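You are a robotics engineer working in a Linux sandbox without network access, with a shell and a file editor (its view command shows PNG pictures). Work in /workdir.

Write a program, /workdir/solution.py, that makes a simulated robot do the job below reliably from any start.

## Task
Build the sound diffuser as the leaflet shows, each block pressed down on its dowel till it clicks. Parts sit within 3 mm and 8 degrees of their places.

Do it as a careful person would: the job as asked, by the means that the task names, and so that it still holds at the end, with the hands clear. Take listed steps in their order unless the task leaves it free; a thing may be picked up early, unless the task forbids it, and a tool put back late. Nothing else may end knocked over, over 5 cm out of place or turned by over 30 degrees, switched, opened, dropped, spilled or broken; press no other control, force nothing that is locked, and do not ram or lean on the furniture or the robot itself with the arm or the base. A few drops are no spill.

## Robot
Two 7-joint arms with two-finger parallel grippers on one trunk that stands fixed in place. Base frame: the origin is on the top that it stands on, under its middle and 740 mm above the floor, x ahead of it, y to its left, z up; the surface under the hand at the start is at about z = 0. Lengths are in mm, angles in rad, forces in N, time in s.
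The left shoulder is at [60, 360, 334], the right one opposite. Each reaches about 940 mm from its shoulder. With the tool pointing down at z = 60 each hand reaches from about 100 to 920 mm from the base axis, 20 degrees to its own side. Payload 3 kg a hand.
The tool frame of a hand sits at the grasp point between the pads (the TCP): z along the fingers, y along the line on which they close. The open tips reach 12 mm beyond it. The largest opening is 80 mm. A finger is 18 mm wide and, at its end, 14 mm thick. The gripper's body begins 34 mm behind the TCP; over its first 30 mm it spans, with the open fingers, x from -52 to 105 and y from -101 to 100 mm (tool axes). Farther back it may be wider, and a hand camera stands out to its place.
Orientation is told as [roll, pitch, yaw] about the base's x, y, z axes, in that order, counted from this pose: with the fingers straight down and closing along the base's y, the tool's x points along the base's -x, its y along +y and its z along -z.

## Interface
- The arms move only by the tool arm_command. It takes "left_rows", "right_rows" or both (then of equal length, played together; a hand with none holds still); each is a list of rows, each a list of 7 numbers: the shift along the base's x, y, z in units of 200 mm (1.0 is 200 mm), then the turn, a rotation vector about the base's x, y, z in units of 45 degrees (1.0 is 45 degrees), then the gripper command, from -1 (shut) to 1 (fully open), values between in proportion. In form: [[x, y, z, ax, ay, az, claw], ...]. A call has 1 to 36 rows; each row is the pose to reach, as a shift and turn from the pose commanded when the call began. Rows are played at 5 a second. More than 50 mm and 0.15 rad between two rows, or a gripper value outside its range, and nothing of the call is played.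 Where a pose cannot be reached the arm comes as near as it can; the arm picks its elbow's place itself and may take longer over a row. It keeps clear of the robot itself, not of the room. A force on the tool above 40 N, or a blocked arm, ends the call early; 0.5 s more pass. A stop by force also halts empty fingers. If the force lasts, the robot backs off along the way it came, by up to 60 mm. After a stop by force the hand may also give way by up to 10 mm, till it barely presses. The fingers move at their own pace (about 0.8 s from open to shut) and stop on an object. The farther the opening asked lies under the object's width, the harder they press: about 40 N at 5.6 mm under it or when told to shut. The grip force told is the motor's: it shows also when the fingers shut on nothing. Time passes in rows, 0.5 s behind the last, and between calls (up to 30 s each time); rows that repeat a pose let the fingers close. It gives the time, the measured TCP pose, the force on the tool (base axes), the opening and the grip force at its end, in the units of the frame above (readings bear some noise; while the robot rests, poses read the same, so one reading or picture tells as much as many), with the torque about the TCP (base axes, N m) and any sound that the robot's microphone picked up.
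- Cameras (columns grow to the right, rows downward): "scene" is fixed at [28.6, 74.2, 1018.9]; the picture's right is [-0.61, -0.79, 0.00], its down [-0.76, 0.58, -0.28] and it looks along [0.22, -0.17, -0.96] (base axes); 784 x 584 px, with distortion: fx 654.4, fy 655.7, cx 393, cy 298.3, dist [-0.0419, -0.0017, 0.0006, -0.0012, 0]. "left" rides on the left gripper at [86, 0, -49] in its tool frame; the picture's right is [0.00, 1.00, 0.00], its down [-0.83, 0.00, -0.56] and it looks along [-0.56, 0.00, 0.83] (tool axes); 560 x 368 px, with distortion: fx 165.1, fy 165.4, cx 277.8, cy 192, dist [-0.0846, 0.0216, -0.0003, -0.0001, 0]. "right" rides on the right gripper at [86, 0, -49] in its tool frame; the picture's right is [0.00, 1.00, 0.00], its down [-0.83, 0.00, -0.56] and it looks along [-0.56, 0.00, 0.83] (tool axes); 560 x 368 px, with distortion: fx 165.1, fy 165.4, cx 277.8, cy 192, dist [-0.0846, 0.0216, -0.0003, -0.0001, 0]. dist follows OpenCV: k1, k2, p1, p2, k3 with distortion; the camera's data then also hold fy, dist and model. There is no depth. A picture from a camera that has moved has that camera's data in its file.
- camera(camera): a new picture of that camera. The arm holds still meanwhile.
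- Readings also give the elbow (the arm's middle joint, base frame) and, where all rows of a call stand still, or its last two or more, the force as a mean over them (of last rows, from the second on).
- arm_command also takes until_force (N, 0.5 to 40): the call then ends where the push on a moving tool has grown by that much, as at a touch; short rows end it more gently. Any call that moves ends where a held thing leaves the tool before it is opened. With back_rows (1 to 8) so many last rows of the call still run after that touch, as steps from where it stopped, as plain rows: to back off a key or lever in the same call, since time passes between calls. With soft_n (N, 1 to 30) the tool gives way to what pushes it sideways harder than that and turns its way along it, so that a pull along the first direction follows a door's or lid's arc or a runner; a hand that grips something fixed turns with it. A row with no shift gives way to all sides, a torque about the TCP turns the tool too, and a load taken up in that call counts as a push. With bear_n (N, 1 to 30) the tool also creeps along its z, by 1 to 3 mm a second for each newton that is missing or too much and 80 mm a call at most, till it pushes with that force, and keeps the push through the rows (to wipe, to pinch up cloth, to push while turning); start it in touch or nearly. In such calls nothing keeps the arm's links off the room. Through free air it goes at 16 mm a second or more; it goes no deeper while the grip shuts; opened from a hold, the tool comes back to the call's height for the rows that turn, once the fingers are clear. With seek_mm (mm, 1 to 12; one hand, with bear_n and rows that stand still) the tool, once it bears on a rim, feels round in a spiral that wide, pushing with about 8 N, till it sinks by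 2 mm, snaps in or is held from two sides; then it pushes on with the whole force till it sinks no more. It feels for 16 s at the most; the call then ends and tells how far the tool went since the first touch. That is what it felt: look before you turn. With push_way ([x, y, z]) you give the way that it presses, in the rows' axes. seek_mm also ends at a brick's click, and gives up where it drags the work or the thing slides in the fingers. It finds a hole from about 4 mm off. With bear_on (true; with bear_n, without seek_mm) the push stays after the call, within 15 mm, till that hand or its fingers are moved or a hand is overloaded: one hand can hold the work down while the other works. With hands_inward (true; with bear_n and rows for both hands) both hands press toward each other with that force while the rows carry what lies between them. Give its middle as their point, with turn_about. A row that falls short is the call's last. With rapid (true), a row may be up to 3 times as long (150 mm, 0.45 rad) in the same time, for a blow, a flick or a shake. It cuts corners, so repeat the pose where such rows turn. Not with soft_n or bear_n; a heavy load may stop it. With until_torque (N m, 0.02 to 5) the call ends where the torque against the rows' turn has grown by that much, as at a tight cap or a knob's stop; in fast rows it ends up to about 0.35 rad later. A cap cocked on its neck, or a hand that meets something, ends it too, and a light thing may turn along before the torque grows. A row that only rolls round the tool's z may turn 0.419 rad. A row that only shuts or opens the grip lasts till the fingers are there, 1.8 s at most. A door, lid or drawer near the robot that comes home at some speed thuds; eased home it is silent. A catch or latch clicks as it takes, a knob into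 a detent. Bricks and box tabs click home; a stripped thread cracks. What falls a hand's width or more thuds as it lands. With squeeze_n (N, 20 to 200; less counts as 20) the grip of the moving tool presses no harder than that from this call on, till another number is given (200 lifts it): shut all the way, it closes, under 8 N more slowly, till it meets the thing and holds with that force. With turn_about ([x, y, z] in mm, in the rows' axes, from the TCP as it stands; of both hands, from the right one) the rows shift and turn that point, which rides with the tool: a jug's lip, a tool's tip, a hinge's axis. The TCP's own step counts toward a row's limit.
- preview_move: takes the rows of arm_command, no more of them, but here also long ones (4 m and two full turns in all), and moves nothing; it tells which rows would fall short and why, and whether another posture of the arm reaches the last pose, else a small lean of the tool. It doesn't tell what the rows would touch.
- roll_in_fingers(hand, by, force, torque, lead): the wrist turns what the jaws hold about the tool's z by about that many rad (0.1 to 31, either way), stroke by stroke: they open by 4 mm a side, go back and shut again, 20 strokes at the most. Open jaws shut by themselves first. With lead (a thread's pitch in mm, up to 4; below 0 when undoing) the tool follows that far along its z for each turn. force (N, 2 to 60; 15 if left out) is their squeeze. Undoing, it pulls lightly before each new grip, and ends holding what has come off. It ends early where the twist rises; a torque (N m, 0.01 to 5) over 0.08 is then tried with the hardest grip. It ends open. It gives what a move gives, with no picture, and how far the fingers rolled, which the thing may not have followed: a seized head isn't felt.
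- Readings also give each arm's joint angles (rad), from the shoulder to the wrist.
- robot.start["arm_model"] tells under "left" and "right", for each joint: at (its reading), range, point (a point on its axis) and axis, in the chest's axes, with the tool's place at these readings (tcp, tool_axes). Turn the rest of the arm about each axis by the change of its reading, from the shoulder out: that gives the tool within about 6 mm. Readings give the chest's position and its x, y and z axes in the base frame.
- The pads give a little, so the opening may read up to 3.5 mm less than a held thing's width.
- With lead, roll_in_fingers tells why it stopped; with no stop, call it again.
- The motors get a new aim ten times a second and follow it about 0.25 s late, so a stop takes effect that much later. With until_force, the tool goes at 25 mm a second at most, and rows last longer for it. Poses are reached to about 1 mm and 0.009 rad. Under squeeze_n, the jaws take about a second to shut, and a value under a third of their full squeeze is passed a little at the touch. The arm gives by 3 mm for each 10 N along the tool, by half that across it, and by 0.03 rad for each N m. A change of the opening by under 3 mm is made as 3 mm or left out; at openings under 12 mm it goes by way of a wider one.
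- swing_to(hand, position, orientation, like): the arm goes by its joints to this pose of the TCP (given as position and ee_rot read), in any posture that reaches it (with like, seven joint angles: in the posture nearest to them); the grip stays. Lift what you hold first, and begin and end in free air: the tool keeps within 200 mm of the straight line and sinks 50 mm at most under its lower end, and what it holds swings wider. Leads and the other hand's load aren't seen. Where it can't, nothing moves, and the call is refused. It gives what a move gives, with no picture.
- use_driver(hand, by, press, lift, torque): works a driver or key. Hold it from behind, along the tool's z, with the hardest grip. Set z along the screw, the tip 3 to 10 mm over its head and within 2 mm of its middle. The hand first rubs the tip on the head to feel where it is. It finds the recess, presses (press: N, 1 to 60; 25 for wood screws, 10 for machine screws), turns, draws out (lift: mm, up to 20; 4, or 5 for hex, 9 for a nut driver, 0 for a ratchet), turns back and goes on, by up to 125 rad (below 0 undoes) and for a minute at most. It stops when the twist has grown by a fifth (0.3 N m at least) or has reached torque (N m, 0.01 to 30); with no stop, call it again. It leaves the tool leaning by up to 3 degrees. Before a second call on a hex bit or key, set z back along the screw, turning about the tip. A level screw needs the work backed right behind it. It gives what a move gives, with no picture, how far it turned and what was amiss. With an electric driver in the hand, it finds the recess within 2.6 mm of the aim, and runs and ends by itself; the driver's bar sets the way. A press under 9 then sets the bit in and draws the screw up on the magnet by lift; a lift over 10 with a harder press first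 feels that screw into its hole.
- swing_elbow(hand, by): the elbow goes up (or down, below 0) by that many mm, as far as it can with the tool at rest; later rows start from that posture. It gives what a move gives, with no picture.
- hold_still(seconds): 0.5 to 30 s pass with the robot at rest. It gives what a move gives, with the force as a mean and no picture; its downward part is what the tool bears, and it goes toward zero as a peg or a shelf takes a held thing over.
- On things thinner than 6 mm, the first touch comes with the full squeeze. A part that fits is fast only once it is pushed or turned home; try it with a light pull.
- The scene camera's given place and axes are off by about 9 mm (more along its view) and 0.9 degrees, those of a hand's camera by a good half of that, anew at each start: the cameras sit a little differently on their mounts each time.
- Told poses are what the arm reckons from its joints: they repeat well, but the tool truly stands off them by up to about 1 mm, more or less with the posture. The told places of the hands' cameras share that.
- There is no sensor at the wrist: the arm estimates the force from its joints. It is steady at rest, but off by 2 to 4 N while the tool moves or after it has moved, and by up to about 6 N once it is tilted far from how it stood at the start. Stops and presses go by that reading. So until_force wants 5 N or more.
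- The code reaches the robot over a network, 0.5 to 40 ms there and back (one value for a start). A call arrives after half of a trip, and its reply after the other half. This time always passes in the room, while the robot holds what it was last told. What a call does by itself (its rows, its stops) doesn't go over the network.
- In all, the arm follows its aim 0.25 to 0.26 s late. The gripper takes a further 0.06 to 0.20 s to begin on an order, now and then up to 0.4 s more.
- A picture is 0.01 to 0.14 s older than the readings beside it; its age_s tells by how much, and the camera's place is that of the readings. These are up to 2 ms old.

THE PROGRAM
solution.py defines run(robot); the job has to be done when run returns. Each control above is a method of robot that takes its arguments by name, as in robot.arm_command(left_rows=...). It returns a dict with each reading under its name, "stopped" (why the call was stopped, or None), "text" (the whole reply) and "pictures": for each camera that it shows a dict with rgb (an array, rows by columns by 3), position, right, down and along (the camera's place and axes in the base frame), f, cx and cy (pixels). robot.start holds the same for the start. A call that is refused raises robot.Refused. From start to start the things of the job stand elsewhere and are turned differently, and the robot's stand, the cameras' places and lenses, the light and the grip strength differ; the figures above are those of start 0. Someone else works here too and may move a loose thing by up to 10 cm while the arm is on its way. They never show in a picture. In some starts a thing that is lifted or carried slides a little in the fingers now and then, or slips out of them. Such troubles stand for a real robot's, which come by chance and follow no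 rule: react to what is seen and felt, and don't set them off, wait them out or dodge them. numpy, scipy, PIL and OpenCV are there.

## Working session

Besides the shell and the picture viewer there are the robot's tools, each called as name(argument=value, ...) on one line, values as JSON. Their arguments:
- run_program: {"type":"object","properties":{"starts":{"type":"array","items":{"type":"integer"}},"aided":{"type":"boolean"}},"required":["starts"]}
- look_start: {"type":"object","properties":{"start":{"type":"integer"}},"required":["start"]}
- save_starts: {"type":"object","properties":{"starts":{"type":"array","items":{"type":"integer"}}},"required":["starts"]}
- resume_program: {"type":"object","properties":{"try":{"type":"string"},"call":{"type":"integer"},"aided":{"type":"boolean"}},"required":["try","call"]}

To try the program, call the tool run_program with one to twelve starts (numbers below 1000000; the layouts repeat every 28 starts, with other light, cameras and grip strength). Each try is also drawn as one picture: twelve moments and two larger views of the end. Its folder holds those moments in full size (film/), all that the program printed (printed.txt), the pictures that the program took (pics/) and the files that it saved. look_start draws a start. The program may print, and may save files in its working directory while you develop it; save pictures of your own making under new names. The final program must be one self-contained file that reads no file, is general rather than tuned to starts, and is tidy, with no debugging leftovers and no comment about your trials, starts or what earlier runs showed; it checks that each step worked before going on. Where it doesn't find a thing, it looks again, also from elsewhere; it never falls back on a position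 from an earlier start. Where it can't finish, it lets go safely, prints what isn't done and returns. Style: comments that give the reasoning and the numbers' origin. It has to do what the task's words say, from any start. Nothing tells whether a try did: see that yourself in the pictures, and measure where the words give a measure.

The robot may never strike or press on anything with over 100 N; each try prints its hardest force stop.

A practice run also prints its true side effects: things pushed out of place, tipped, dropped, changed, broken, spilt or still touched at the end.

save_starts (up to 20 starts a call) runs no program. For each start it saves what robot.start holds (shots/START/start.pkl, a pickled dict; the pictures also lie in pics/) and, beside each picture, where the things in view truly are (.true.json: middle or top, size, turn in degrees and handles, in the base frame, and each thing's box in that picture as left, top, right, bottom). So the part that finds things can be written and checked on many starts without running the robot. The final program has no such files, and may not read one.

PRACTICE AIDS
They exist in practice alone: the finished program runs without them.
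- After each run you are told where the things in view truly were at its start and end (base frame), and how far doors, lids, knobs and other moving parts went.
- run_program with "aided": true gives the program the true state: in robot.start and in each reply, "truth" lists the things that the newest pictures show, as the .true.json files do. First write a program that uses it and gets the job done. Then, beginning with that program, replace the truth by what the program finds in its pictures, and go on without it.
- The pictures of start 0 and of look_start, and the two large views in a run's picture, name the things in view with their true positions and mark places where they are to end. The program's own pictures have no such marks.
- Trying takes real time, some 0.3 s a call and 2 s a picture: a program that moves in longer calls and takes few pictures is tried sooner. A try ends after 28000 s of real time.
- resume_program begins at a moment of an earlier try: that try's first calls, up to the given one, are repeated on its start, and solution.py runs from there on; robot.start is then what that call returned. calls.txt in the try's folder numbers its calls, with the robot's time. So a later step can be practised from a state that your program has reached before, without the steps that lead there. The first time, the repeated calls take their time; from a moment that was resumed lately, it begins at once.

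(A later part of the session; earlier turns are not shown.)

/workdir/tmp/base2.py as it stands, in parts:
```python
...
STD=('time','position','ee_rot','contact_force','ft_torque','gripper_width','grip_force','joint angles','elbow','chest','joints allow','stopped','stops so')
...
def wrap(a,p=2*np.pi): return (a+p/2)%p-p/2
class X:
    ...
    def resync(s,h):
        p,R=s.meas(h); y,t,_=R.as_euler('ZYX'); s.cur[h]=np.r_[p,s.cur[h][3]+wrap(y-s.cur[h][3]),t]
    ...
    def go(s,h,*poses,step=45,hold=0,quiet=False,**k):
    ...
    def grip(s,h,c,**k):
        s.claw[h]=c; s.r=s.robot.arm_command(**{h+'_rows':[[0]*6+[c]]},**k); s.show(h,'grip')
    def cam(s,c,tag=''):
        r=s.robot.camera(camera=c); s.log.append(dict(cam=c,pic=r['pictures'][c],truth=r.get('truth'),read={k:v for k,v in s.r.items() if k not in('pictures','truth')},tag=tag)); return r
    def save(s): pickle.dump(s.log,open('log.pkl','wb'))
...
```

View /workdir/tmp/m0.png

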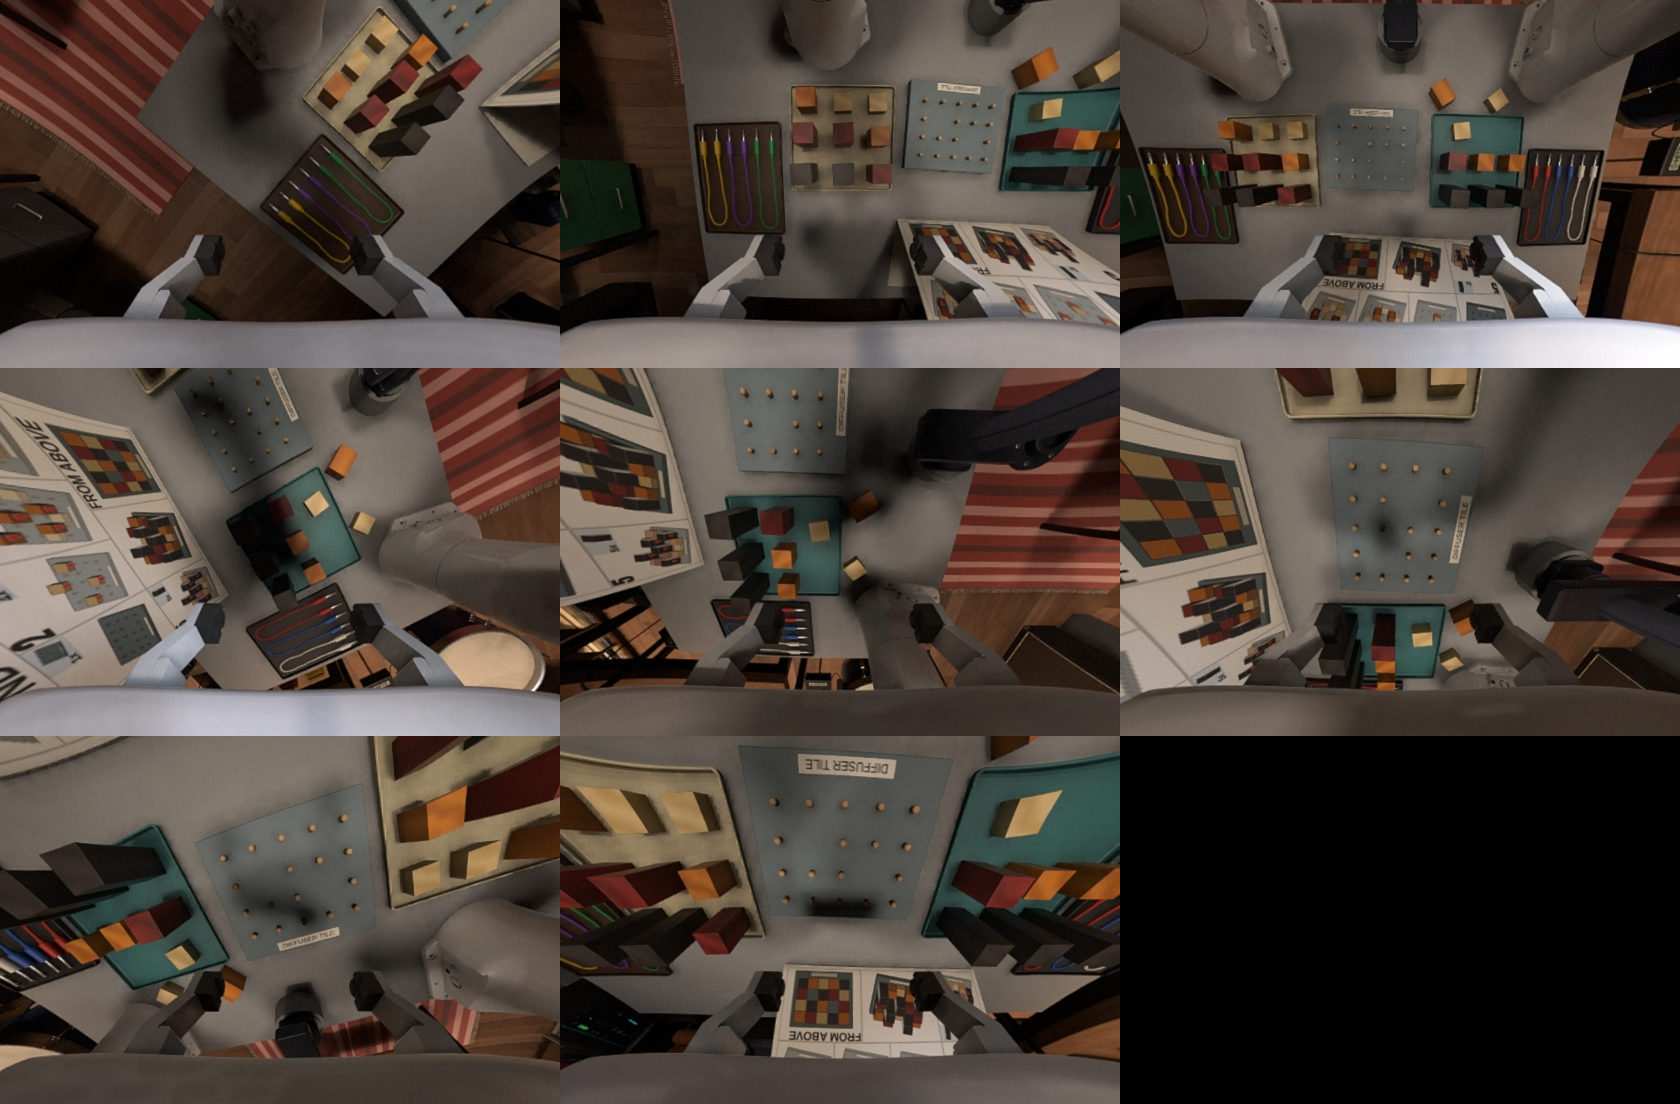

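View /workdir/tmp/m1.png

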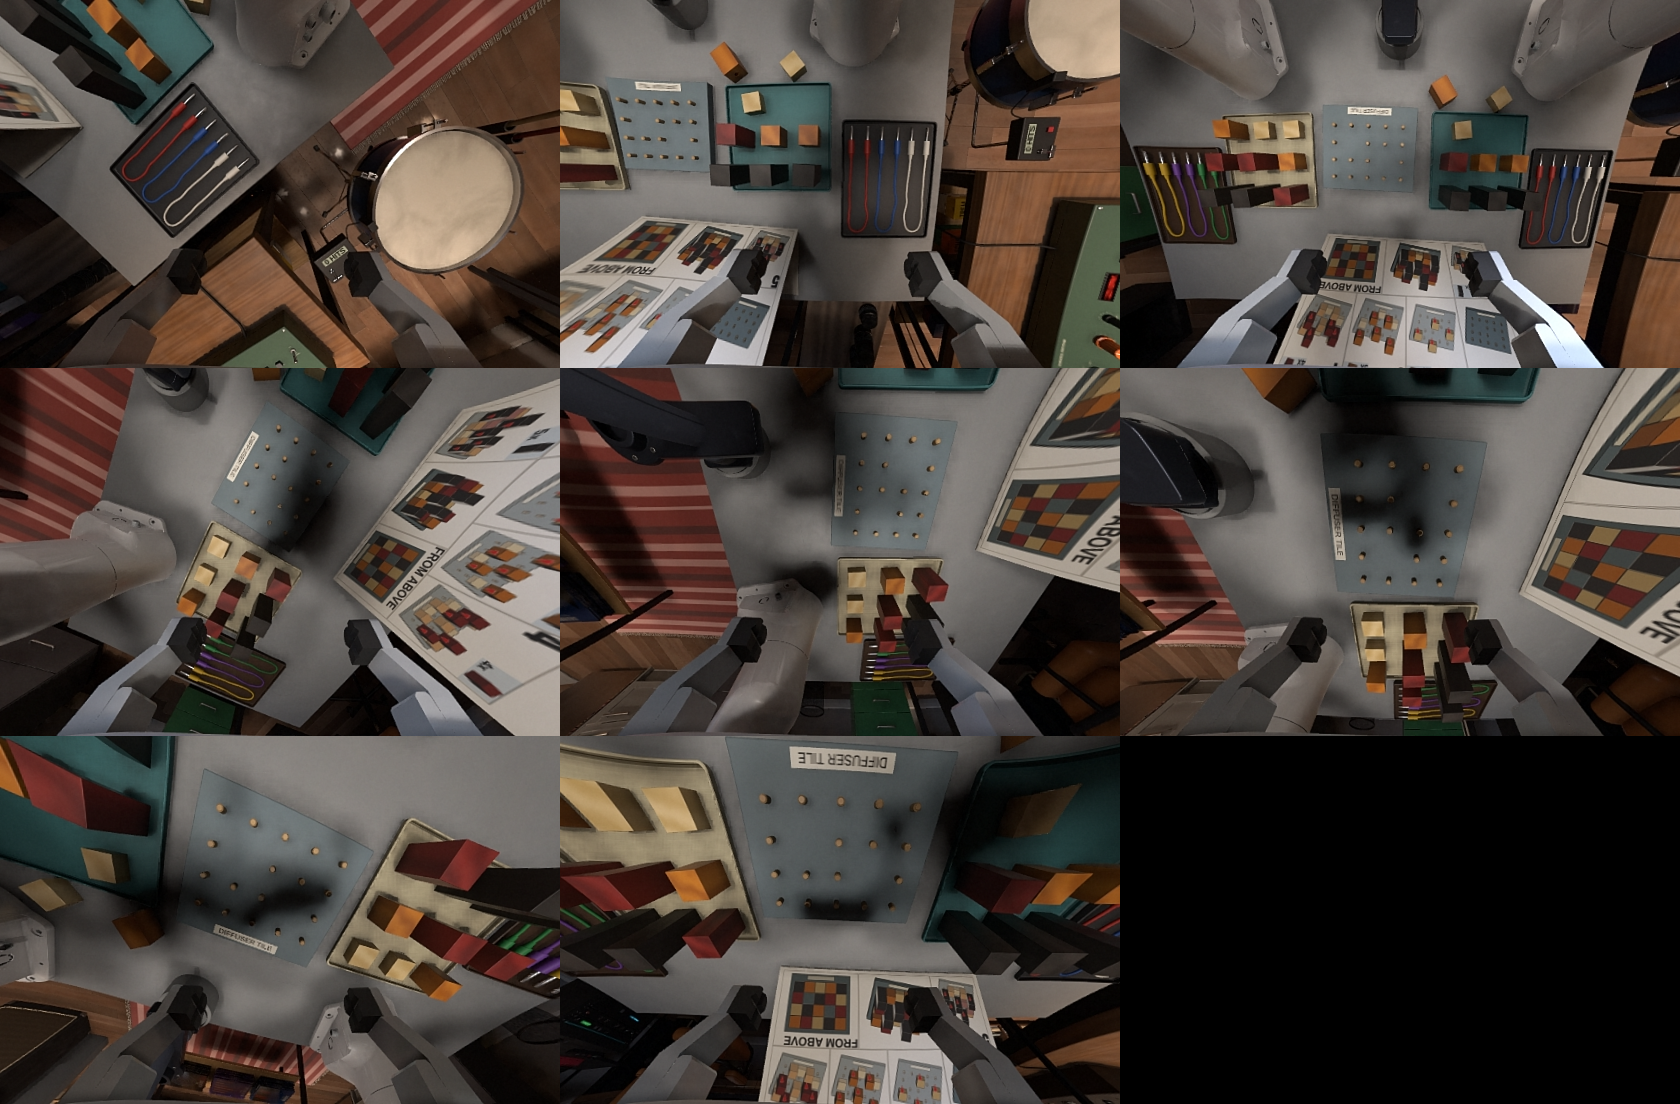

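```bash
cd /workdir; cat tmp/base.py | head -90; python3 - <<'E'
import pickle
T=pickle.load(open('data/truth.pkl','rb'))
for t in T[0]['things']: print(t)
s=pickle.load(open('shots/0/start.pkl','rb'))
print(s.keys()); print(s['arm_model']); print(s['text'][:1500])
E
```

```text
import numpy as np, time, pickle
from scipy.spatial.transform import Rotation as Rot
STD=('time','position','ee_rot','contact_force','ft_torque','gripper_width','grip_force','joint angles','elbow','chest','joints allow')
class X:
    def __init__(s,robot):
        s.robot=robot; s.r=robot.start; s.claw={'left':1,'right':1}; s.log=[]
    def pose(s,h):
        return np.array(s.r[h+'_position']), Rot.from_euler('xyz',s.r[h+'_ee_rot'])
    def rows(s,h,p,R,step=45):
        p0,R0=s.pose(h); d=np.array(p)-p0; w=(R*R0.inv()).as_rotvec()
        n=int(max(1,np.ceil(np.linalg.norm(d)/step),np.ceil(np.linalg.norm(w)/0.14)))
        return [list(d*k/n/200)+list(w*k/n/(np.pi/4))+[s.claw[h]] for k in range(1,n+1)]
    def show(s,h,tag):
        r=s.r
        extra=[l for l in r['text'].split('\n') if not any(k in l.split(':')[0] for k in STD+('stopped','stops so','left_mean' if h=='right' else 'right_mean'))]
        print(tag,r['time'],r[h+'_position'],r[h+'_ee_rot'],'F',r[h+'_contact_force'],'w',r[h+'_gripper_width'],r[h+'_grip_force'],(r['stopped'] or '')[:110],extra or '')
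    def cmd(s,h,rr,tag='',**k):
        s.r=s.robot.arm_command(**{h+'_rows':rr},**k); s.show(h,tag); return s.r
    def go(s,h,p,yaw=0,pitch=0,roll=0,step=45,**k):
        R=Rot.from_euler('z',yaw)*Rot.from_euler('xy',[roll,pitch])
        return s.cmd(h,s.rows(h,p,R,step),'go %s'%np.round(p,1),**k)
    def shift(s,h,d,n=1,hold=0,**k):
        rr=[list(np.array(d)*i/n/200)+[0,0,0,s.claw[h]] for i in range(1,n+1)]
        return s.cmd(h,rr+[rr[-1]]*hold,'shift %s %s'%(d,k),**k)
    def grip(s,h,c,**k):
        s.claw[h]=c; return s.cmd(h,[[0]*6+[c]],'grip',**k)
    def cam(s,c):
        r=s.robot.camera(camera=c); s.log.append((c,r,s.r)); return r
    def save(s): pickle.dump(s.log,open('log.pkl','wb'))
def cell(a,b,c=(256,-71),yaw=np.radians(-2)):
    return np.r_[c,0]+Rot.from_euler('z',yaw).apply([7+(1.5-a)*39,(2-b)*39,0])
def near(truth,name,xy):
    L=[t for t in truth if name in t['name']]
    return min(L,key=lambda t:np.hypot(*(np.array(t['centre'][:2])-xy)))
def wrap(a,p=np.pi/2): return (a+p/2)%p-p/2
def pick(x,h,name,xy,yaw0,depth=6,zs=170):
    x.claw[h]=0.5
    x.go(h,[*xy,zs],yaw0)
    for k in range(5):
        t=near(x.cam(h)['truth'],name,xy)
        top=t['foot_top_z'][1]; y=yaw0+wrap(np.radians(t['yaw'])-yaw0)
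        if k and np.hypot(*(np.array(t['centre'][:2])-xy))<1.5: break
        xy=np.array(t['centre'][:2]); x.go(h,[*xy,top+30],y)
    x.go(h,[*xy,top-depth],y,until_force=10)
    x.grip(h,-1); x.cam(h)
    x.go(h,[*xy,zs+top-29],y); print(near(x.cam(h)['truth'],name,xy))
{'name': 'diffuser backboard', 'centre': [256.0, -71.0, 17.0], 'size': [220.0, 195.0, 33.0], 'yaw': -92.0, 'tilt': 0, 'foot_top_z': [0.0, 33.0]}
{'name': 'pale wooden block', 'centre': [137.0, 233.0, 13.0], 'size': [38.0, 38.0, 25.0], 'yaw': 128.0, 'tilt': 0, 'foot_top_z': [0.0, 25.0]}
{'name': 'pale wooden block', 'centre': [210.0, -250.0, 17.0], 'size': [38.0, 38.0, 25.0], 'yaw': -87.0, 'tilt': 0, 'foot_top_z': [4.0, 29.0]}
{'name': 'pale wooden block', 'centre': [212.0, 146.0, 17.0], 'size': [38.0, 38.0, 25.0], 'yaw': -82.0, 'tilt': 0, 'foot_top_z': [4.0, 29.0]}
{'name': 'pale wooden block', 'centre': [210.0, -325.0, 17.0], 'size': [38.0, 38.0, 25.0], 'yaw': -88.0, 'tilt': 0, 'foot_top_z': [4.0, 29.0]}
{'name': 'honey wooden block', 'centre': [210.0, -400.0, 29.0], 'size': [38.0, 38.0, 50.0], 'yaw': -89.0, 'tilt': 0, 'foot_top_z': [4.0, 54.0]}
{'name': 'honey wooden block', 'centre': [130.0, 98.0, 19.0], 'size': [38.0, 38.0, 50.0], 'yaw': -147.0, 'tilt': 90, 'foot_top_z': [0.0, 38.0]}
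{'name': 'honey wooden block', 'centre': [285.0, -250.0, 29.0], 'size': [38.0, 38.0, 50.0], 'yaw': -86.0, 'tilt': 0, 'foot_top_z': [4.0, 54.0]}
{'name': 'honey wooden block', 'centre': [285.0, 270.0, 29.0], 'size': [38.0, 38.0, 50.0], 'yaw': -92.0, 'tilt': 0, 'foot_top_z': [4.0, 54.0]}
{'name': 'honey wooden block', 'centre': [285.0, 195.0, 29.0], 'size': [38.0, 38.0, 50.0], 'yaw': -92.0, 'tilt': 0, 'foot_top_z': [4.0, 54.0]}
{'name': 'red wooden block', 'centre': [285.0, -325.0, 42.0], 'size': [38.0, 38.0, 75.0], 'yaw': -86.0, 'tilt': 0, 'foot_top_z': [4.0, 79.0]}
{'name': 'red wooden block', 'centre': [285.0, 120.0, 42.0], 'size': [38.0, 38.0, 75.0], 'yaw': -93.0, 'tilt': 0, 'foot_top_z': [4.0, 79.0]}
{'name': 'red wooden block', 'centre': [285.0, -400.0, 42.0], 'size': [38.0, 38.0, 75.0], 'yaw': -89.0, 'tilt': 0, 'foot_top_z': [4.0, 79.0]}
{'name': 'red wooden block', 'centre': [360.0, -250.0, 42.0], 'size': [38.0, 38.0, 75.0], 'yaw': -88.0, 'tilt': 0, 'foot_top_z': [4.0, 79.0]}
{'name': 'dark wooden block', 'centre': [360.0, 270.0, 54.0], 'size': [38.0, 38.0, 100.0], 'yaw': -94.0, 'tilt': 0, 'foot_top_z': [4.0, 104.0]}
{'name': 'dark wooden block', 'centre': [360.0, -325.0, 54.0], 'size': [38.0, 38.0, 100.0], 'yaw': -87.0, 'tilt': 0, 'foot_top_z': [4.0, 104.0]}
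dict_keys(['stopped', 'text', 'time', 'left_position', 'left_ee_rot', 'left_contact_force', 'left_ft_torque', 'left_gripper_width', 'left_grip_force', 'left_joint angles', 'left_elbow', 'right_position', 'right_ee_rot', 'right_contact_force', 'right_ft_torque', 'right_gripper_width', 'right_grip_force', 'right_joint angles', 'right_elbow', 'chest position', 'chest axes', 'pictures', 'arm_model'])
{'left': {'at': [0.24051, 0.30194, 0.07662, 1.72177, -0.02531, 1.11876, 0.32481], 'range': [[-2.86234, 2.86234], [-1.72788, 1.72788], [-2.86234, 2.86234], [0.10472, 3.03687], [-2.86234, 2.86234], [-0.57596, 3.12414], [-3.64774, 2.07694]], 'point': [[60.0, 360.0, 0.0], [60.0, 360.0, 0.0], [151.3, 337.6, 301.7], [226.0, 312.8, 277.3], [588.2, 193.0, 183.7], [588.2, 193.0, 183.7], [671.6, 164.9, 76.7]], 'axis': [[0.0, 0.0, -1.0], [0.2382, 0.9712, 0.0], [-0.2888, 0.0708, -0.9548], [0.3086, 0.9509, -0.0228], [-0.8525, 0.2871, 0.4368], [0.3192, 0.9477, 0.0], [0.0, 0.0, 1.0]], 'slides': [False, False, False, False, False, False, False], 'tcp': [671.6, 164.9, -23.3], 'tool_axes': [[-1.0, 0.0, 0.0], [0.0, 1.0, 0.0], [0.0, 0.0, -1.0]]}, 'right': {'at': [0.08029, -0.29636, 0.07418, 2.58483, 0.02827, 0.85382, 0.13299], 'range': [[-2.86234, 2.86234], [-1.72788, 1.72788], [-2.86234, 2.86234], [0.10472, 3.03687], [-2.86234, 2.86234], [-0.57596, 3.12414], [-3.64774, 2.07694]], 'point': [[60.0, -360.0, 0.0], [60.0, -360.0, 0.0], [-32.0, -367.4, 302.3], [46.0, -355.0, 326.3], [386.1, -307.3, 135.7], [386.1, -307.3, 135.7], [473.2, -295.8, 28.6]], 'axis': [[0.0, 0.0, 1.0], [-0.0801, 0.9968, 0.0], [-0.2911, -0.0234, 0.9564], [-0.1506, 0.9884, -0.0217], [0.7464, 0.0993, -0.6581], [-0.1322, 0.9912, -0.0003], [-0.0011, -0.0005, -1.0]], 'slides': [False, False, False, False, False, False, False], 'tcp':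 [473.1, -295.8, -71.4], 'tool_axes': [[-1.0, 0.0004, 0.0011], [0.0004, 1.0, -0.0005], [-0.0011, -0.0005, -1.0]]}}
time: 0.0
left_position: [671.8, 164.9, 310.6]
left_ee_rot: [0.0, 0.0, 0.0]
left_contact_force: [0.0, 0.0, 0.0]
left_ft_torque: [0.0, 0.0, 0.0]
left_gripper_width: 80.1
left_grip_force: 0.1
left_joint angles: [0.241, 0.302, 0.077, 1.723, -0.026, 1.119, 0.325]
left_elbow: [226.0, 313.1, 611.0]
right_position: [473.0, -296.0, 262.5]
right_ee_rot: [0.0, 0.002, 0.0]
right_contact_force: [0.0, 0.0, 0.0]
right_ft_torque: [0.0, 0.0, 0.0]
right_gripper_width: 80.1
right_grip_force: 0.1
right_joint angles: [0.08, -0.297, 0.075, 2.585, 0.028, 0.853, 0.133]
right_elbow: [46.0, -354.9, 659.9]
chest position: [0.2, 0.1, 334.0]
chest axes: [[1.0, -0.0002, 0.0], [0.0002, 1.0, 0.0], [0.0, 0.0, 1.0]]
```

```bash
cd /workdir; cat >> tmp/base2.py <<'E'
D=np.pi/180
def near(truth,name,xy):
    L=[t for t in truth if name in t['name']]
    return min(L,key=lambda t:np.hypot(*(np.array(t['centre'][:2])-xy))) if L else None
def cell(b,a,c):
    return np.array(b['centre'][:2])+Rot.from_euler('z',(b['yaw']+90)*D).apply([7+(1.5-a)*39,(2-c)*39,0])[:2]
def short(t): return t and (t['name'][:4],t['centre'],t['yaw'],t['tilt'])
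def pick(x,h,name,xy,yaw0,depth=6,zs=170,tilt=0):
    x.claw[h]=0.5
    x.go(h,[*xy,zs,yaw0,0],quiet=True)
    for k in range(5):
        t=near(x.cam(h)['truth'],name,xy)
        top=t['foot_top_z'][1]; y=yaw0+wrap(np.radians(t['yaw'])-yaw0,np.pi/2)
        if k and np.hypot(*(np.array(t['centre'][:2])-xy))<1.5: break
        xy=np.array(t['centre'][:2]); x.go(h,[*xy,top+30,y,tilt],quiet=True)
    x.go(h,[*xy,top-depth,y,tilt],until_force=10,quiet=True)
    x.grip(h,-1); x.cam(h)
    x.go(h,[*xy,zs+top-29,y,tilt],quiet=True); print(short(near(x.cam(h)['truth'],name,xy)))
    return t['size'][2]-depth
def park(x,h):
    sg=1 if h=='left' else -1
    c=x.cur[h].copy(); c[2]=400
    x.go(h,c,[420,sg*560,400,sg*0.5,0],[100,sg*760,400,sg*1.5,0],quiet=True)
E
cat tmp/base2.py > solution.py; cat >> solution.py <<'E'
def run(robot):
    x=X(robot); h='left'
    b=near(robot.start['truth'],'board',[0,0])
    park(x,'right'); c=x.cur[h].copy(); c[2]=400
    x.go(h,c,[300,120,400,0,0],quiet=True)
    L=pick(x,h,'red',[285,120],0)
    yaw=(b['yaw']+90)*D
    for off in ((0,0),(0,1),(0,-1),(0,2),(0,-2),(0,3),(0,-3),(2,0),(-2,0)):
        p=cell(b,2,1)+off
        x.go(h,[*p,170,yaw,0],[*p,38+L,yaw,0],quiet=True,hold=1)
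        p0=np.array(x.r[h+'_position'])
        x.go(h,[*p,25+L,yaw,0],until_force=12,quiet=True,step=4) 
        r=x.r; print(off,'before',(p0[:2]-cell(b,2,1)).round(1),'end',(np.array(r[h+'_position'])-[*cell(b,2,1),L]).round(1),r[h+'_contact_force'],r[h+'_ft_torque'])
        T=x.cam(h)['truth']; b=near(T,'board',[0,0]) or b; print('   ',short(b),short(near(T,'red',p)))
    p=cell(b,2,1)
    x.go(h,[*p,170,yaw,0],[*p,38+L,yaw,0],quiet=True,hold=1)
    for F in (8,12,16,20,25,30,35):
        x.go(h,[*p,8+L,yaw,0],until_force=F,step=2)
        x.go(h,[*p,24+L,yaw,0])
    T=x.cam(h)['truth'];print('   ',short(near(T,'board',p)),short(near(T,'red',p)))
    x.grip(h,0.3); x.go(h,[*p,200,yaw,0])
    T=x.cam(h)['truth'];print('   ',short(near(T,'board',p)),short(near(T,'red',p)))
    x.save()
E
```

```text
(no output)
```

run_program(starts=[0], aided=true)

```text
start 0: the program ran to its end; ended at 67 s after 57 calls; force stops 0; side effects: none; picture: runs/011_start0/film.png
truly, at the start (base frame, mm): diffuser backboard middle [256.0, -71.0, 17.0], turned -92.0 degrees; pale wooden block middle [137.0, 233.0, 13.0], turned 128.0 degrees; pale wooden block middle [210.0, -250.0, 17.0], turned -87.0 degrees; pale wooden block middle [212.0, 146.0, 17.0], turned -82.0 degrees; pale wooden block middle [210.0, -325.0, 17.0], turned -88.0 degrees; honey wooden block middle [210.0, -400.0, 29.0], turned -89.0 degrees; honey wooden block middle [130.0, 98.0, 19.0], turned -147.0 degrees; honey wooden block middle [285.0, -250.0, 29.0], turned -86.0 degrees; honey wooden block middle [285.0, 270.0, 29.0], turned -92.0 degrees; honey wooden block middle [285.0, 195.0, 29.0], turned -92.0 degrees; red wooden block middle [285.0, -325.0, 42.0], turned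 -86.0 degrees; red wooden block middle [285.0, 120.0, 42.0], turned -93.0 degrees; red wooden block middle [285.0, -400.0, 42.0], turned -89.0 degrees; red wooden block middle [360.0, -250.0, 42.0], turned -88.0 degrees; dark wooden block middle [360.0, 270.0, 54.0], turned -94.0 degrees; dark wooden block middle [360.0, -325.0, 54.0], turned -87.0 degrees
truly, at the end (base frame, mm): diffuser backboard middle [254.0, -67.0, 17.0], turned -92.0 degrees; pale wooden block middle [137.0, 233.0, 13.0], turned 128.0 degrees; pale wooden block middle [210.0, -250.0, 17.0], turned -87.0 degrees; pale wooden block middle [212.0, 146.0, 17.0], turned -82.0 degrees; pale wooden block middle [210.0, -325.0, 17.0], turned -88.0 degrees; honey wooden block middle [210.0, -400.0, 29.0], turned -89.0 degrees; honey wooden block middle [130.0, 98.0, 19.0], turned -147.0 degrees; honey wooden block middle [285.0, -250.0, 29.0], turned -86.0 degrees; honey wooden block middle [285.0, 270.0, 29.0], turned -92.0 degrees; honey wooden block middle [285.0, 195.0, 29.0], turned -92.0 degrees; red wooden block middle [285.0, -325.0, 42.0], turned -86.0 degrees; red wooden block middle [243.0, -28.0, 58.0], turned -92.0 degrees; red wooden block middle [285.0, -400.0, 42.0], turned -89.0 degrees; red wooden block middle [360.0, -250.0, 42.0], turned -88.0 degrees; dark wooden block middle [360.0, 270.0, 54.0], turned -94.0 degrees; dark wooden block middle [360.0, -325.0, 54.0], turned -87.0 degrees
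left hand): the force on the tool changed by as much as was asked; the  
go [243.87, -29.59, 93.0, -0.03, 0.0] 48.9 [243.9, -29.7, 92.8] [0.0, 0.002, -0.037] F [-1.3, 0.4, -2.5] w 37.6  
go [243.87, -29.59, 77.0, -0.03, 0.0] 50.3 [244.1, -29.6, 89.7] [0.0, 0.002, -0.037] F [-2.1, -0.5, -0.1] w 37.6 stopped in row 5 (left hand): the force on the tool changed by as much as was asked; the c 
go [243.87, -29.59, 93.0, -0.03, 0.0] 51.1 [243.8, -29.8, 92.4] [0.0, 0.002, -0.037] F [-1.6, -0.6, -1.8] w 37.6  
go [243.87, -29.59, 77.0, -0.03, 0.0] 52.7 [243.8, -29.6, 88.2] [-0.002, 0.0, -0.036] F [-1.8, 1.2, -3.4] w 37.6 stopped in row 6 (left hand): the force on the tool changed by as much as was asked; the c ['heard: snap']
go [243.87, -29.59, 93.0, -0.03, 0.0] 53.5 [243.5, -28.7, 91.7] [0.007, 0.004, -0.028] F [-0.5, 0.6, -9.2] w 37.6  
go [243.87, -29.59, 77.0, -0.03, 0.0] 55.3 [244.2, -29.6, 87.9] [-0.004, -0.002, -0.028] F [-2.4, 0.0, -0.8] w 37.6 stopped in row 6 (left hand): the force on the tool changed by as much as was asked; the c 
go [243.87, -29.59, 93.0, -0.03, 0.0] 56.0 [243.9, -28.7, 91.6] [0.005, 0.002, -0.035] F [-2.6, 0.2, -6.8] w 37.6  
go [243.87, -29.59, 77.0, -0.03, 0.0] 57.9 [243.3, -29.3, 88.0] [-0.003, -0.002, -0.037] F [-3.2, 3.6, 1.6] w 37.6 stopped in row 7 (left hand): the force on the tool changed by as much as was asked; the c 
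go [243.87, -29.59, 93.0, -0.03, 0.0] 58.6 [244.3, -29.9, 91.4] [0.009, 0.007, -0.035] F [-4.1, -0.3, -9.2] w 37.6  
go [243.87, -29.59, 77.0, -0.03, 0.0] 60.6 [244.0, -29.1, 88.1] [0.0, 0.002, -0.037] F [-3.3, 3.3, 1.3] w 37.6 stopped in row 7 (left hand): the force on the tool changed by as much as was asked; the c 
go [243.87, -29.59, 93.0, -0.03, 0.0] 61.4 [244.0, -29.3, 90.7] [0.009, 0.005, -0.035] F [-0.6, -0.6, -7.0] w 37.6  
go [243.87, -29.59, 77.0, -0.03, 0.0] 63.6 [244.4, -30.1, 87.8] [0.0, 0.0, -0.035] F [-2.3, 2.2, -3.5] w 37.6 stopped in row 8 (left hand): the force on the tool changed by as much as was asked; the c 
go [243.87, -29.59, 93.0, -0.03, 0.0] 64.3 [243.5, -29.0, 91.3] [0.009, 0.005, -0.035] F [-1.2, 1.0, -7.1] w 37.6  
    ('diff', [254.0, -68.0, 19.0], -92.0, 1) ('red ', [244.0, -29.0, 61.0], -92.0, 1)
grip 65.7 [243.3, -29.0, 91.2] [0.01, 0.003, -0.035] F [-1.8, -0.3, -0.7] w 51.7  
go [243.87, -29.59, 200.0, -0.03, 0.0] 66.9 [243.5, -30.3, 199.5] [0.003, 0.0, -0.035] F [-3.6, 2.8, -0.2] w 51.7  
    ('diff', [254.0, -67.0, 17.0], -92.0, 0) ('red ', [243.0, -28.0, 58.0], -92.0, 0)
```

```bash
cd /workdir; cut -c1-170 runs/011_start0/printed.txt | head -48
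```

```text
grip 15.7 [284.4, 119.9, 73.1] [0.0, -0.002, -0.054] F [-3.9, -0.9, 1.3] w 37.6  
('red ', [285.0, 120.0, 188.0], -93.0, 0)
go [244.87, -31.59, 94.0, -0.03, 0.0] 20.5 [244.9, -31.7, 99.5] [0.007, -0.002, -0.037] F [-1.3, 1.2, -0.4] w 37.6 stopped in row 4 (left hand): the force on the tool cha
(0, 0) before [-0.2 -0.6] end [ 0.  -0.1 30.5] [-1.3, 1.2, -0.4] [-0.33, -0.18, 0.0]
    ('diff', [256.0, -71.0, 17.0], -92.0, 0) ('red ', [245.0, -32.0, 68.0], -92.0, 1)
(0, 1) before [-0.3  1.4] end [ 0.   0.7 25.1] [-2.0, -0.2, -1.6] [-0.29, -0.2, 0.08]
    ('diff', [256.0, -71.0, 17.0], -92.0, 0) ('red ', [246.0, -31.0, 63.0], -92.0, 0)
go [244.87, -32.59, 94.0, -0.03, 0.0] 26.3 [244.3, -32.4, 101.4] [0.002, 0.005, -0.037] F [-2.6, 1.6, 0.5] w 37.6 stopped in row 4 (left hand): the force on the tool chan
(0, -1) before [ 0.  -0.6] end [-0.6 -0.8 32.4] [-2.6, 1.6, 0.5] [-0.21, -0.21, 0.05]
    ('diff', [255.0, -70.0, 17.0], -92.0, 0) ('red ', [245.0, -32.0, 70.0], -92.0, 0)
(0, 2) before [0.2 2.3] end [ 0.4  0.7 25.3] [-1.3, -2.1, -0.7] [-0.61, -0.16, -0.13]
    ('diff', [255.0, -69.0, 17.0], -92.0, 0) ('red ', [245.0, -30.0, 63.0], -92.0, 0)
go [243.87, -31.59, 94.0, -0.03, 0.0] 32.2 [244.5, -30.7, 99.7] [0.004, -0.002, -0.026] F [-3.0, 1.5, -0.6] w 37.6 stopped in row 4 (left hand): the force on the tool cha
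(0, -2) before [ 0.2 -2.1] end [ 0.6 -1.1 30.7] [-3.0, 1.5, -0.6] [-0.01, -0.05, -0.06]
    ('diff', [255.0, -69.0, 17.0], -92.0, 0) ('red ', [245.0, -30.0, 68.0], -92.0, 1)
go [243.87, -26.59, 94.0, -0.03, 0.0] 35.0 [244.8, -27.6, 101.8] [0.002, -0.002, -0.035] F [-3.1, 0.0, -1.4] w 37.6 stopped in row 4 (left hand): the force on the tool ch
(0, 3) before [0.  2.3] end [ 0.9  2.  32.8] [-3.1, 0.0, -1.4] [-0.27, -0.13, -0.12]
    ('diff', [255.0, -69.0, 17.0], -92.0, 0) ('red ', [245.0, -27.0, 71.0], -92.0, 1)
go [243.87, -32.59, 94.0, -0.03, 0.0] 37.9 [243.3, -32.0, 100.6] [0.003, 0.002, -0.042] F [-1.4, 0.3, 1.8] w 37.6 stopped in row 4 (left hand): the force on the tool chan
(0, -3) before [-1.2 -3.2] end [-0.6 -2.4 31.6] [-1.4, 0.3, 1.8] [0.09, -0.24, -0.12]
    ('diff', [255.0, -69.0, 17.0], -92.0, 0) ('red ', [244.0, -32.0, 69.0], -92.0, 1)
go [245.87, -29.59, 94.0, -0.03, 0.0] 41.0 [245.4, -30.0, 99.5] [0.002, -0.002, -0.033] F [-3.8, 0.2, -1.5] w 37.6 stopped in row 4 (left hand): the force on the tool cha
(2, 0) before [ 0.8 -0.3] end [ 1.5 -0.4 30.5] [-3.8, 0.2, -1.5] [-0.14, -0.55, -0.06]
    ('diff', [255.0, -69.0, 17.0], -92.0, 0) ('red ', [246.0, -30.0, 69.0], -92.0, 1)
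go [241.87, -29.59, 94.0, -0.03, 0.0] 43.8 [241.6, -29.8, 101.5] [0.002, -0.002, -0.033] F [-3.1, 0.3, -0.1] w 37.6 stopped in row 4 (left hand): the force on the tool ch
(-2, 0) before [-2.2 -0.1] end [-2.3 -0.2 32.5] [-3.1, 0.3, -0.1] [-0.01, -0.24, 0.02]
    ('diff', [255.0, -69.0, 17.0], -92.0, 0) ('red ', [242.0, -29.0, 71.0], -92.0, 1)
go [243.87, -29.59, 77.0, -0.03, 0.0] 48.2 [244.1, -29.7, 89.6] [0.0, 0.002, -0.037] F [-2.5, 1.0, 1.5] w 37.6 stopped in row 11 (left hand): the force on the tool change
go [243.87, -29.59, 93.0, -0.03, 0.0] 48.9 [243.9, -29.7, 92.8] [0.0, 0.002, -0.037] F [-1.3, 0.4, -2.5] w 37.6  
go [243.87, -29.59, 77.0, -0.03, 0.0] 50.3 [244.1, -29.6, 89.7] [0.0, 0.002, -0.037] F [-2.1, -0.5, -0.1] w 37.6 stopped in row 5 (left hand): the force on the tool chang
go [243.87, -29.59, 93.0, -0.03, 0.0] 51.1 [243.8, -29.8, 92.4] [0.0, 0.002, -0.037] F [-1.6, -0.6, -1.8] w 37.6  
go [243.87, -29.59, 77.0, -0.03, 0.0] 52.7 [243.8, -29.6, 88.2] [-0.002, 0.0, -0.036] F [-1.8, 1.2, -3.4] w 37.6 stopped in row 6 (left hand): the force on the tool chang
go [243.87, -29.59, 93.0, -0.03, 0.0] 53.5 [243.5, -28.7, 91.7] [0.007, 0.004, -0.028] F [-0.5, 0.6, -9.2] w 37.6  
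go [243.87, -29.59, 77.0, -0.03, 0.0] 55.3 [244.2, -29.6, 87.9] [-0.004, -0.002, -0.028] F [-2.4, 0.0, -0.8] w 37.6 stopped in row 6 (left hand): the force on the tool ch
go [243.87, -29.59, 93.0, -0.03, 0.0] 56.0 [243.9, -28.7, 91.6] [0.005, 0.002, -0.035] F [-2.6, 0.2, -6.8] w 37.6  
go [243.87, -29.59, 77.0, -0.03, 0.0] 57.9 [243.3, -29.3, 88.0] [-0.003, -0.002, -0.037] F [-3.2, 3.6, 1.6] w 37.6 stopped in row 7 (left hand): the force on the tool cha
go [243.87, -29.59, 93.0, -0.03, 0.0] 58.6 [244.3, -29.9, 91.4] [0.009, 0.007, -0.035] F [-4.1, -0.3, -9.2] w 37.6  
go [243.87, -29.59, 77.0, -0.03, 0.0] 60.6 [244.0, -29.1, 88.1] [0.0, 0.002, -0.037] F [-3.3, 3.3, 1.3] w 37.6 stopped in row 7 (left hand): the force on the tool changed
go [243.87, -29.59, 93.0, -0.03, 0.0] 61.4 [244.0, -29.3, 90.7] [0.009, 0.005, -0.035] F [-0.6, -0.6, -7.0] w 37.6  
go [243.87, -29.59, 77.0, -0.03, 0.0] 63.6 [244.4, -30.1, 87.8] [0.0, 0.0, -0.035] F [-2.3, 2.2, -3.5] w 37.6 stopped in row 8 (left hand): the force on the tool changed 
go [243.87, -29.59, 93.0, -0.03, 0.0] 64.3 [243.5, -29.0, 91.3] [0.009, 0.005, -0.035] F [-1.2, 1.0, -7.1] w 37.6  
    ('diff', [254.0, -68.0, 19.0], -92.0, 1) ('red ', [244.0, -29.0, 61.0], -92.0, 1)
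grip 65.7 [243.3, -29.0, 91.2] [0.01, 0.003, -0.035] F [-1.8, -0.3, -0.7] w 51.7  
go [243.87, -29.59, 200.0, -0.03, 0.0] 66.9 [243.5, -30.3, 199.5] [0.003, 0.0, -0.035] F [-3.6, 2.8, -0.2] w 51.7  
    ('diff', [254.0, -67.0, 17.0], -92.0, 0) ('red ', [243.0, -28.0, 58.0], -92.0, 0)
```

```bash
cd /workdir; cat tmp/base2.py > solution.py; cat >> solution.py <<'E'
def run(robot):
    x=X(robot); h='left'
    b=near(robot.start['truth'],'board',[0,0])
    park(x,'right'); c=x.cur[h].copy(); c[2]=400
    x.go(h,c,[300,120,400,0,0],quiet=True)
    for name,xy,cl,off,dy,k in (('honey',[285,-250],(0,4),(0,3),4,dict(bear_n=20,seek_mm=5)),('red',[360,-250],(2,1),(-2,-1),0,dict(bear_n=20,seek_mm=4)),
        ('red',[285,-325],(0,2),(1.5,0.8),0,dict(bear_n=25,seek_mm=3)),('red',[285,120],(3,3),(0,0.8),0,dict(bear_n=25,seek_mm=3)),('dark',[360,120],(0,0),(0,-2),0,dict(bear_n=25,seek_mm=4))):
        L=pick(x,h,name,xy,0,zs=200)
        yaw=(b['yaw']+90+dy)*D
        p=cell(b,*cl)+off
        x.go(h,[*p,150+L,yaw,0],[*p,37+L,yaw,0],quiet=True,hold=1)
        t0=x.r['time']
        x.r=robot.arm_command(left_rows=[[0]*6+[-1]]*3,**k); x.resync(h)
        print('   dt',round(x.r['time']-t0,1),'end',(np.array(x.r[h+'_position'])-[*cell(b,*cl),L]).round(1),x.r[h+'_ee_rot'],x.r[h+'_contact_force'])
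        print([l for l in x.r['text'].split('\n') if not any(k in l.split(':')[0] for k in STD)],x.r['stopped'])
        x.grip(h,0.3); c=x.cur[h].copy(); c[2]=250; x.go(h,c,quiet=True)
        T=x.cam(h)['truth']; b=near(T,'board',p) or b; print('   ',short(b),short(near(T,name,p)),cell(b,*cl).round(1))
    x.save()
E
```

```text
(no output)
```

run_program(starts=[0], aided=true)

```text
start 0: the program ran to its end; ended at 109 s after 72 calls; force stops 0; side effects: none; picture: runs/012_start0/film.png
truly, at the start (base frame, mm): diffuser backboard middle [256.0, -71.0, 17.0], turned -92.0 degrees; pale wooden block middle [137.0, 233.0, 13.0], turned 128.0 degrees; pale wooden block middle [210.0, -250.0, 17.0], turned -87.0 degrees; pale wooden block middle [212.0, 146.0, 17.0], turned -82.0 degrees; pale wooden block middle [210.0, -325.0, 17.0], turned -88.0 degrees; honey wooden block middle [210.0, -400.0, 29.0], turned -89.0 degrees; honey wooden block middle [130.0, 98.0, 19.0], turned -147.0 degrees; honey wooden block middle [285.0, -250.0, 29.0], turned -86.0 degrees; honey wooden block middle [285.0, 270.0, 29.0], turned -92.0 degrees; honey wooden block middle [285.0, 195.0, 29.0], turned -92.0 degrees; red wooden block middle [285.0, -325.0, 42.0], turned -86.0 degrees; red wooden block middle [285.0, 120.0, 42.0], turned -93.0 degrees; red wooden block middle [285.0, -400.0, 42.0], turned -89.0 degrees; red wooden block middle [360.0, -250.0, 42.0], turned -88.0 degrees; dark wooden block middle [360.0, 270.0, 54.0], turned -94.0 degrees; dark wooden block middle [360.0, -325.0, 54.0], turned -87.0 degrees
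truly, at the end (base frame, mm): diffuser backboard middle [253.0, -64.0, 17.0], turned -94.0 degrees; pale wooden block middle [137.0, 233.0, 13.0], turned 128.0 degrees; pale wooden block middle [210.0, -250.0, 17.0], turned -87.0 degrees; pale wooden block middle [212.0, 146.0, 17.0], turned -82.0 degrees; pale wooden block middle [210.0, -325.0, 17.0], turned -88.0 degrees; honey wooden block middle [210.0, -400.0, 29.0], turned -89.0 degrees; honey wooden block middle [130.0, 98.0, 19.0], turned -147.0 degrees; honey wooden block middle [313.0, -146.0, 45.0], turned -90.0 degrees; honey wooden block middle [285.0, 270.0, 29.0], turned -92.0 degrees; honey wooden block middle [285.0, 195.0, 29.0], turned -92.0 degrees; red wooden block middle [318.0, -68.0, 58.0], turned -94.0 degrees; red wooden block middle [199.0, -99.0, 58.0], turned -93.0 degrees; red wooden block middle [285.0, -400.0, 42.0], turned -89.0 degrees; red wooden block middle [243.0, -24.0, 58.0], turned -94.0 degrees; dark wooden block middle [324.0, 10.0, 70.0], turned -94.0 degrees; dark wooden block middle [360.0, -325.0, 54.0], turned -87.0 degrees
 -149.2]
grip 32.0 [359.9, -250.3, 72.9] [-0.004, 0.002, 0.035] F [-2.7, 1.0, 0.4] w 37.6  
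('red ', [360.0, -250.0, 219.0], -88.0, 0)
   dt 4.1 end [-0.4 -0.1 19.2] [0.0, -0.009, -0.031] [-2.3, 0.2, 1.0]
['left_mean force: [-1.62, 1.91, 7.59]', 'right_mean force: [0.9, 0.5, -0.47]', 'the left tool went since the first touch: [1.5, 1.1, -13.2]', 'heard: snap'] stopped in row 3 (left hand): it sank and bears again, or is held from two sides; the commanded pose is now the measured one
grip 41.0 [244.5, -29.7, 88.1] [0.0, -0.009, -0.031] F [-2.0, 0.1, 0.0] w 51.7  
    ('diff', [255.0, -69.0, 17.0], -92.0, 0) ('red ', [244.0, -30.0, 58.0], -92.0, 0) [243.9 -29.6]
grip 49.7 [285.1, -325.2, 73.1] [0.0, -0.001, 0.068] F [-0.1, -0.3, 0.3] w 37.6  
('red ', [285.0, -325.0, 219.0], -86.0, 0)
   dt 3.0 end [ 0.5  0.4 20.2] [0.0, -0.002, -0.037] [-1.9, 1.2, -0.9]
['left_mean force: [-2.73, 0.32, 6.69]', 'right_mean force: [0.01, -1.4, 2.06]', 'the left tool went since the first touch: [-0.5, 0.1, -10.4]'] stopped in row 3 (left hand): it sank and bears again, or is held from two sides; the commanded pose is now the measured one
grip 57.8 [321.1, -70.9, 89.0] [-0.002, -0.004, -0.037] F [-1.6, 0.5, -0.4] w 51.7  
    ('diff', [255.0, -69.0, 17.0], -92.0, 0) ('red ', [321.0, -71.0, 58.0], -92.0, 0) [320.5 -71.3]
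grip 66.1 [285.5, 119.6, 73.1] [-0.002, -0.002, -0.051] F [-0.8, 1.1, 1.2] w 37.6  
('red ', [285.0, 120.0, 218.0], -93.0, 0)
   dt 14.2 end [-2.9  6.5 19.6] [0.004, -0.003, -0.049] [1.3, 3.7, 10.2]
['left_mean force: [-1.32, 0.56, 5.81]', 'right_mean force: [0.44, 1.11, 1.36]', 'the left tool went since the first touch: [-3.8, 6.5, -0.2]'] None
grip 87.3 [199.3, -99.6, 88.6] [0.004, -0.003, -0.049] F [-2.5, -0.4, -0.1] w 51.7  
    ('diff', [253.0, -64.0, 17.0], -94.0, 0) ('red ', [199.0, -99.0, 58.0], -93.0, 0) [198.9 -99.3]
grip 96.1 [358.1, 270.9, 95.5] [-0.002, 0.0, -0.071] F [-1.4, -0.1, -0.7] w 37.6  
('dark', [359.0, 271.0, 231.0], -94.0, 0)
   dt 6.0 end [-2.   0.8 17.3] [0.0, -0.007, -0.077] [-1.5, 1.2, -0.4]
['left_mean force: [-1.7, 1.93, 8.28]', 'right_mean force: [1.37, 0.25, 1.47]', 'the left tool went since the first touch: [-0.3, 2.3, -12.3]'] stopped in row 3 (left hand): it sank and bears again, or is held from two sides; the commanded pose is now the measured one
grip 107.2 [321.8, 10.0, 111.3] [0.0, -0.007, -0.077] F [-1.7, 1.4, -1.0] w 51.7  
    ('diff', [253.0, -64.0, 17.0], -94.0, 0) ('dark', [324.0, 10.0, 70.0], -94.0, 0) [323.8   9.2]
```

```bash
cd /workdir; cut -c1-500 runs/012_start0/printed.txt | head -48
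```

```text
grip 16.6 [284.5, -249.9, 48.3] [0.0, -0.002, 0.07] F [-2.2, 0.5, -0.1] w 37.4  
('hone', [285.0, -250.0, 206.0], -86.0, 0)
   dt 3.7 end [ 0.4  1.4 20.3] [0.002, 0.0, 0.035] [-2.0, 3.3, 1.6]
['left_mean force: [-2.87, 1.55, 5.8]', 'right_mean force: [-0.45, -2.77, 0.97]', 'the left tool went since the first touch: [0.6, -1.8, -13.0]', 'heard: snap'] stopped in row 3 (left hand): it sank and bears again, or is held from two sides; the commanded pose is now the measured one
grip 24.6 [319.0, -149.8, 64.1] [0.0, 0.0, 0.035] F [-1.5, 0.1, -1.8] w 52.4  
    ('diff', [256.0, -69.0, 17.0], -92.0, 0) ('hone', [319.0, -150.0, 45.0], -88.0, 0) [ 318.7 -149.2]
grip 32.0 [359.9, -250.3, 72.9] [-0.004, 0.002, 0.035] F [-2.7, 1.0, 0.4] w 37.6  
('red ', [360.0, -250.0, 219.0], -88.0, 0)
   dt 4.1 end [-0.4 -0.1 19.2] [0.0, -0.009, -0.031] [-2.3, 0.2, 1.0]
['left_mean force: [-1.62, 1.91, 7.59]', 'right_mean force: [0.9, 0.5, -0.47]', 'the left tool went since the first touch: [1.5, 1.1, -13.2]', 'heard: snap'] stopped in row 3 (left hand): it sank and bears again, or is held from two sides; the commanded pose is now the measured one
grip 41.0 [244.5, -29.7, 88.1] [0.0, -0.009, -0.031] F [-2.0, 0.1, 0.0] w 51.7  
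    ('diff', [255.0, -69.0, 17.0], -92.0, 0) ('red ', [244.0, -30.0, 58.0], -92.0, 0) [243.9 -29.6]
grip 49.7 [285.1, -325.2, 73.1] [0.0, -0.001, 0.068] F [-0.1, -0.3, 0.3] w 37.6  
('red ', [285.0, -325.0, 219.0], -86.0, 0)
   dt 3.0 end [ 0.5  0.4 20.2] [0.0, -0.002, -0.037] [-1.9, 1.2, -0.9]
['left_mean force: [-2.73, 0.32, 6.69]', 'right_mean force: [0.01, -1.4, 2.06]', 'the left tool went since the first touch: [-0.5, 0.1, -10.4]'] stopped in row 3 (left hand): it sank and bears again, or is held from two sides; the commanded pose is now the measured one
grip 57.8 [321.1, -70.9, 89.0] [-0.002, -0.004, -0.037] F [-1.6, 0.5, -0.4] w 51.7  
    ('diff', [255.0, -69.0, 17.0], -92.0, 0) ('red ', [321.0, -71.0, 58.0], -92.0, 0) [320.5 -71.3]
grip 66.1 [285.5, 119.6, 73.1] [-0.002, -0.002, -0.051] F [-0.8, 1.1, 1.2] w 37.6  
('red ', [285.0, 120.0, 218.0], -93.0, 0)
   dt 14.2 end [-2.9  6.5 19.6] [0.004, -0.003, -0.049] [1.3, 3.7, 10.2]
['left_mean force: [-1.32, 0.56, 5.81]', 'right_mean force: [0.44, 1.11, 1.36]', 'the left tool went since the first touch: [-3.8, 6.5, -0.2]'] None
grip 87.3 [199.3, -99.6, 88.6] [0.004, -0.003, -0.049] F [-2.5, -0.4, -0.1] w 51.7  
    ('diff', [253.0, -64.0, 17.0], -94.0, 0) ('red ', [199.0, -99.0, 58.0], -93.0, 0) [198.9 -99.3]
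grip 96.1 [358.1, 270.9, 95.5] [-0.002, 0.0, -0.071] F [-1.4, -0.1, -0.7] w 37.6  
('dark', [359.0, 271.0, 231.0], -94.0, 0)
   dt 6.0 end [-2.   0.8 17.3] [0.0, -0.007, -0.077] [-1.5, 1.2, -0.4]
['left_mean force: [-1.7, 1.93, 8.28]', 'right_mean force: [1.37, 0.25, 1.47]', 'the left tool went since the first touch: [-0.3, 2.3, -12.3]'] stopped in row 3 (left hand): it sank and bears again, or is held from two sides; the commanded pose is now the measured one
grip 107.2 [321.8, 10.0, 111.3] [0.0, -0.007, -0.077] F [-1.7, 1.4, -1.0] w 51.7  
    ('diff', [253.0, -64.0, 17.0], -94.0, 0) ('dark', [324.0, 10.0, 70.0], -94.0, 0) [323.8   9.2]
```

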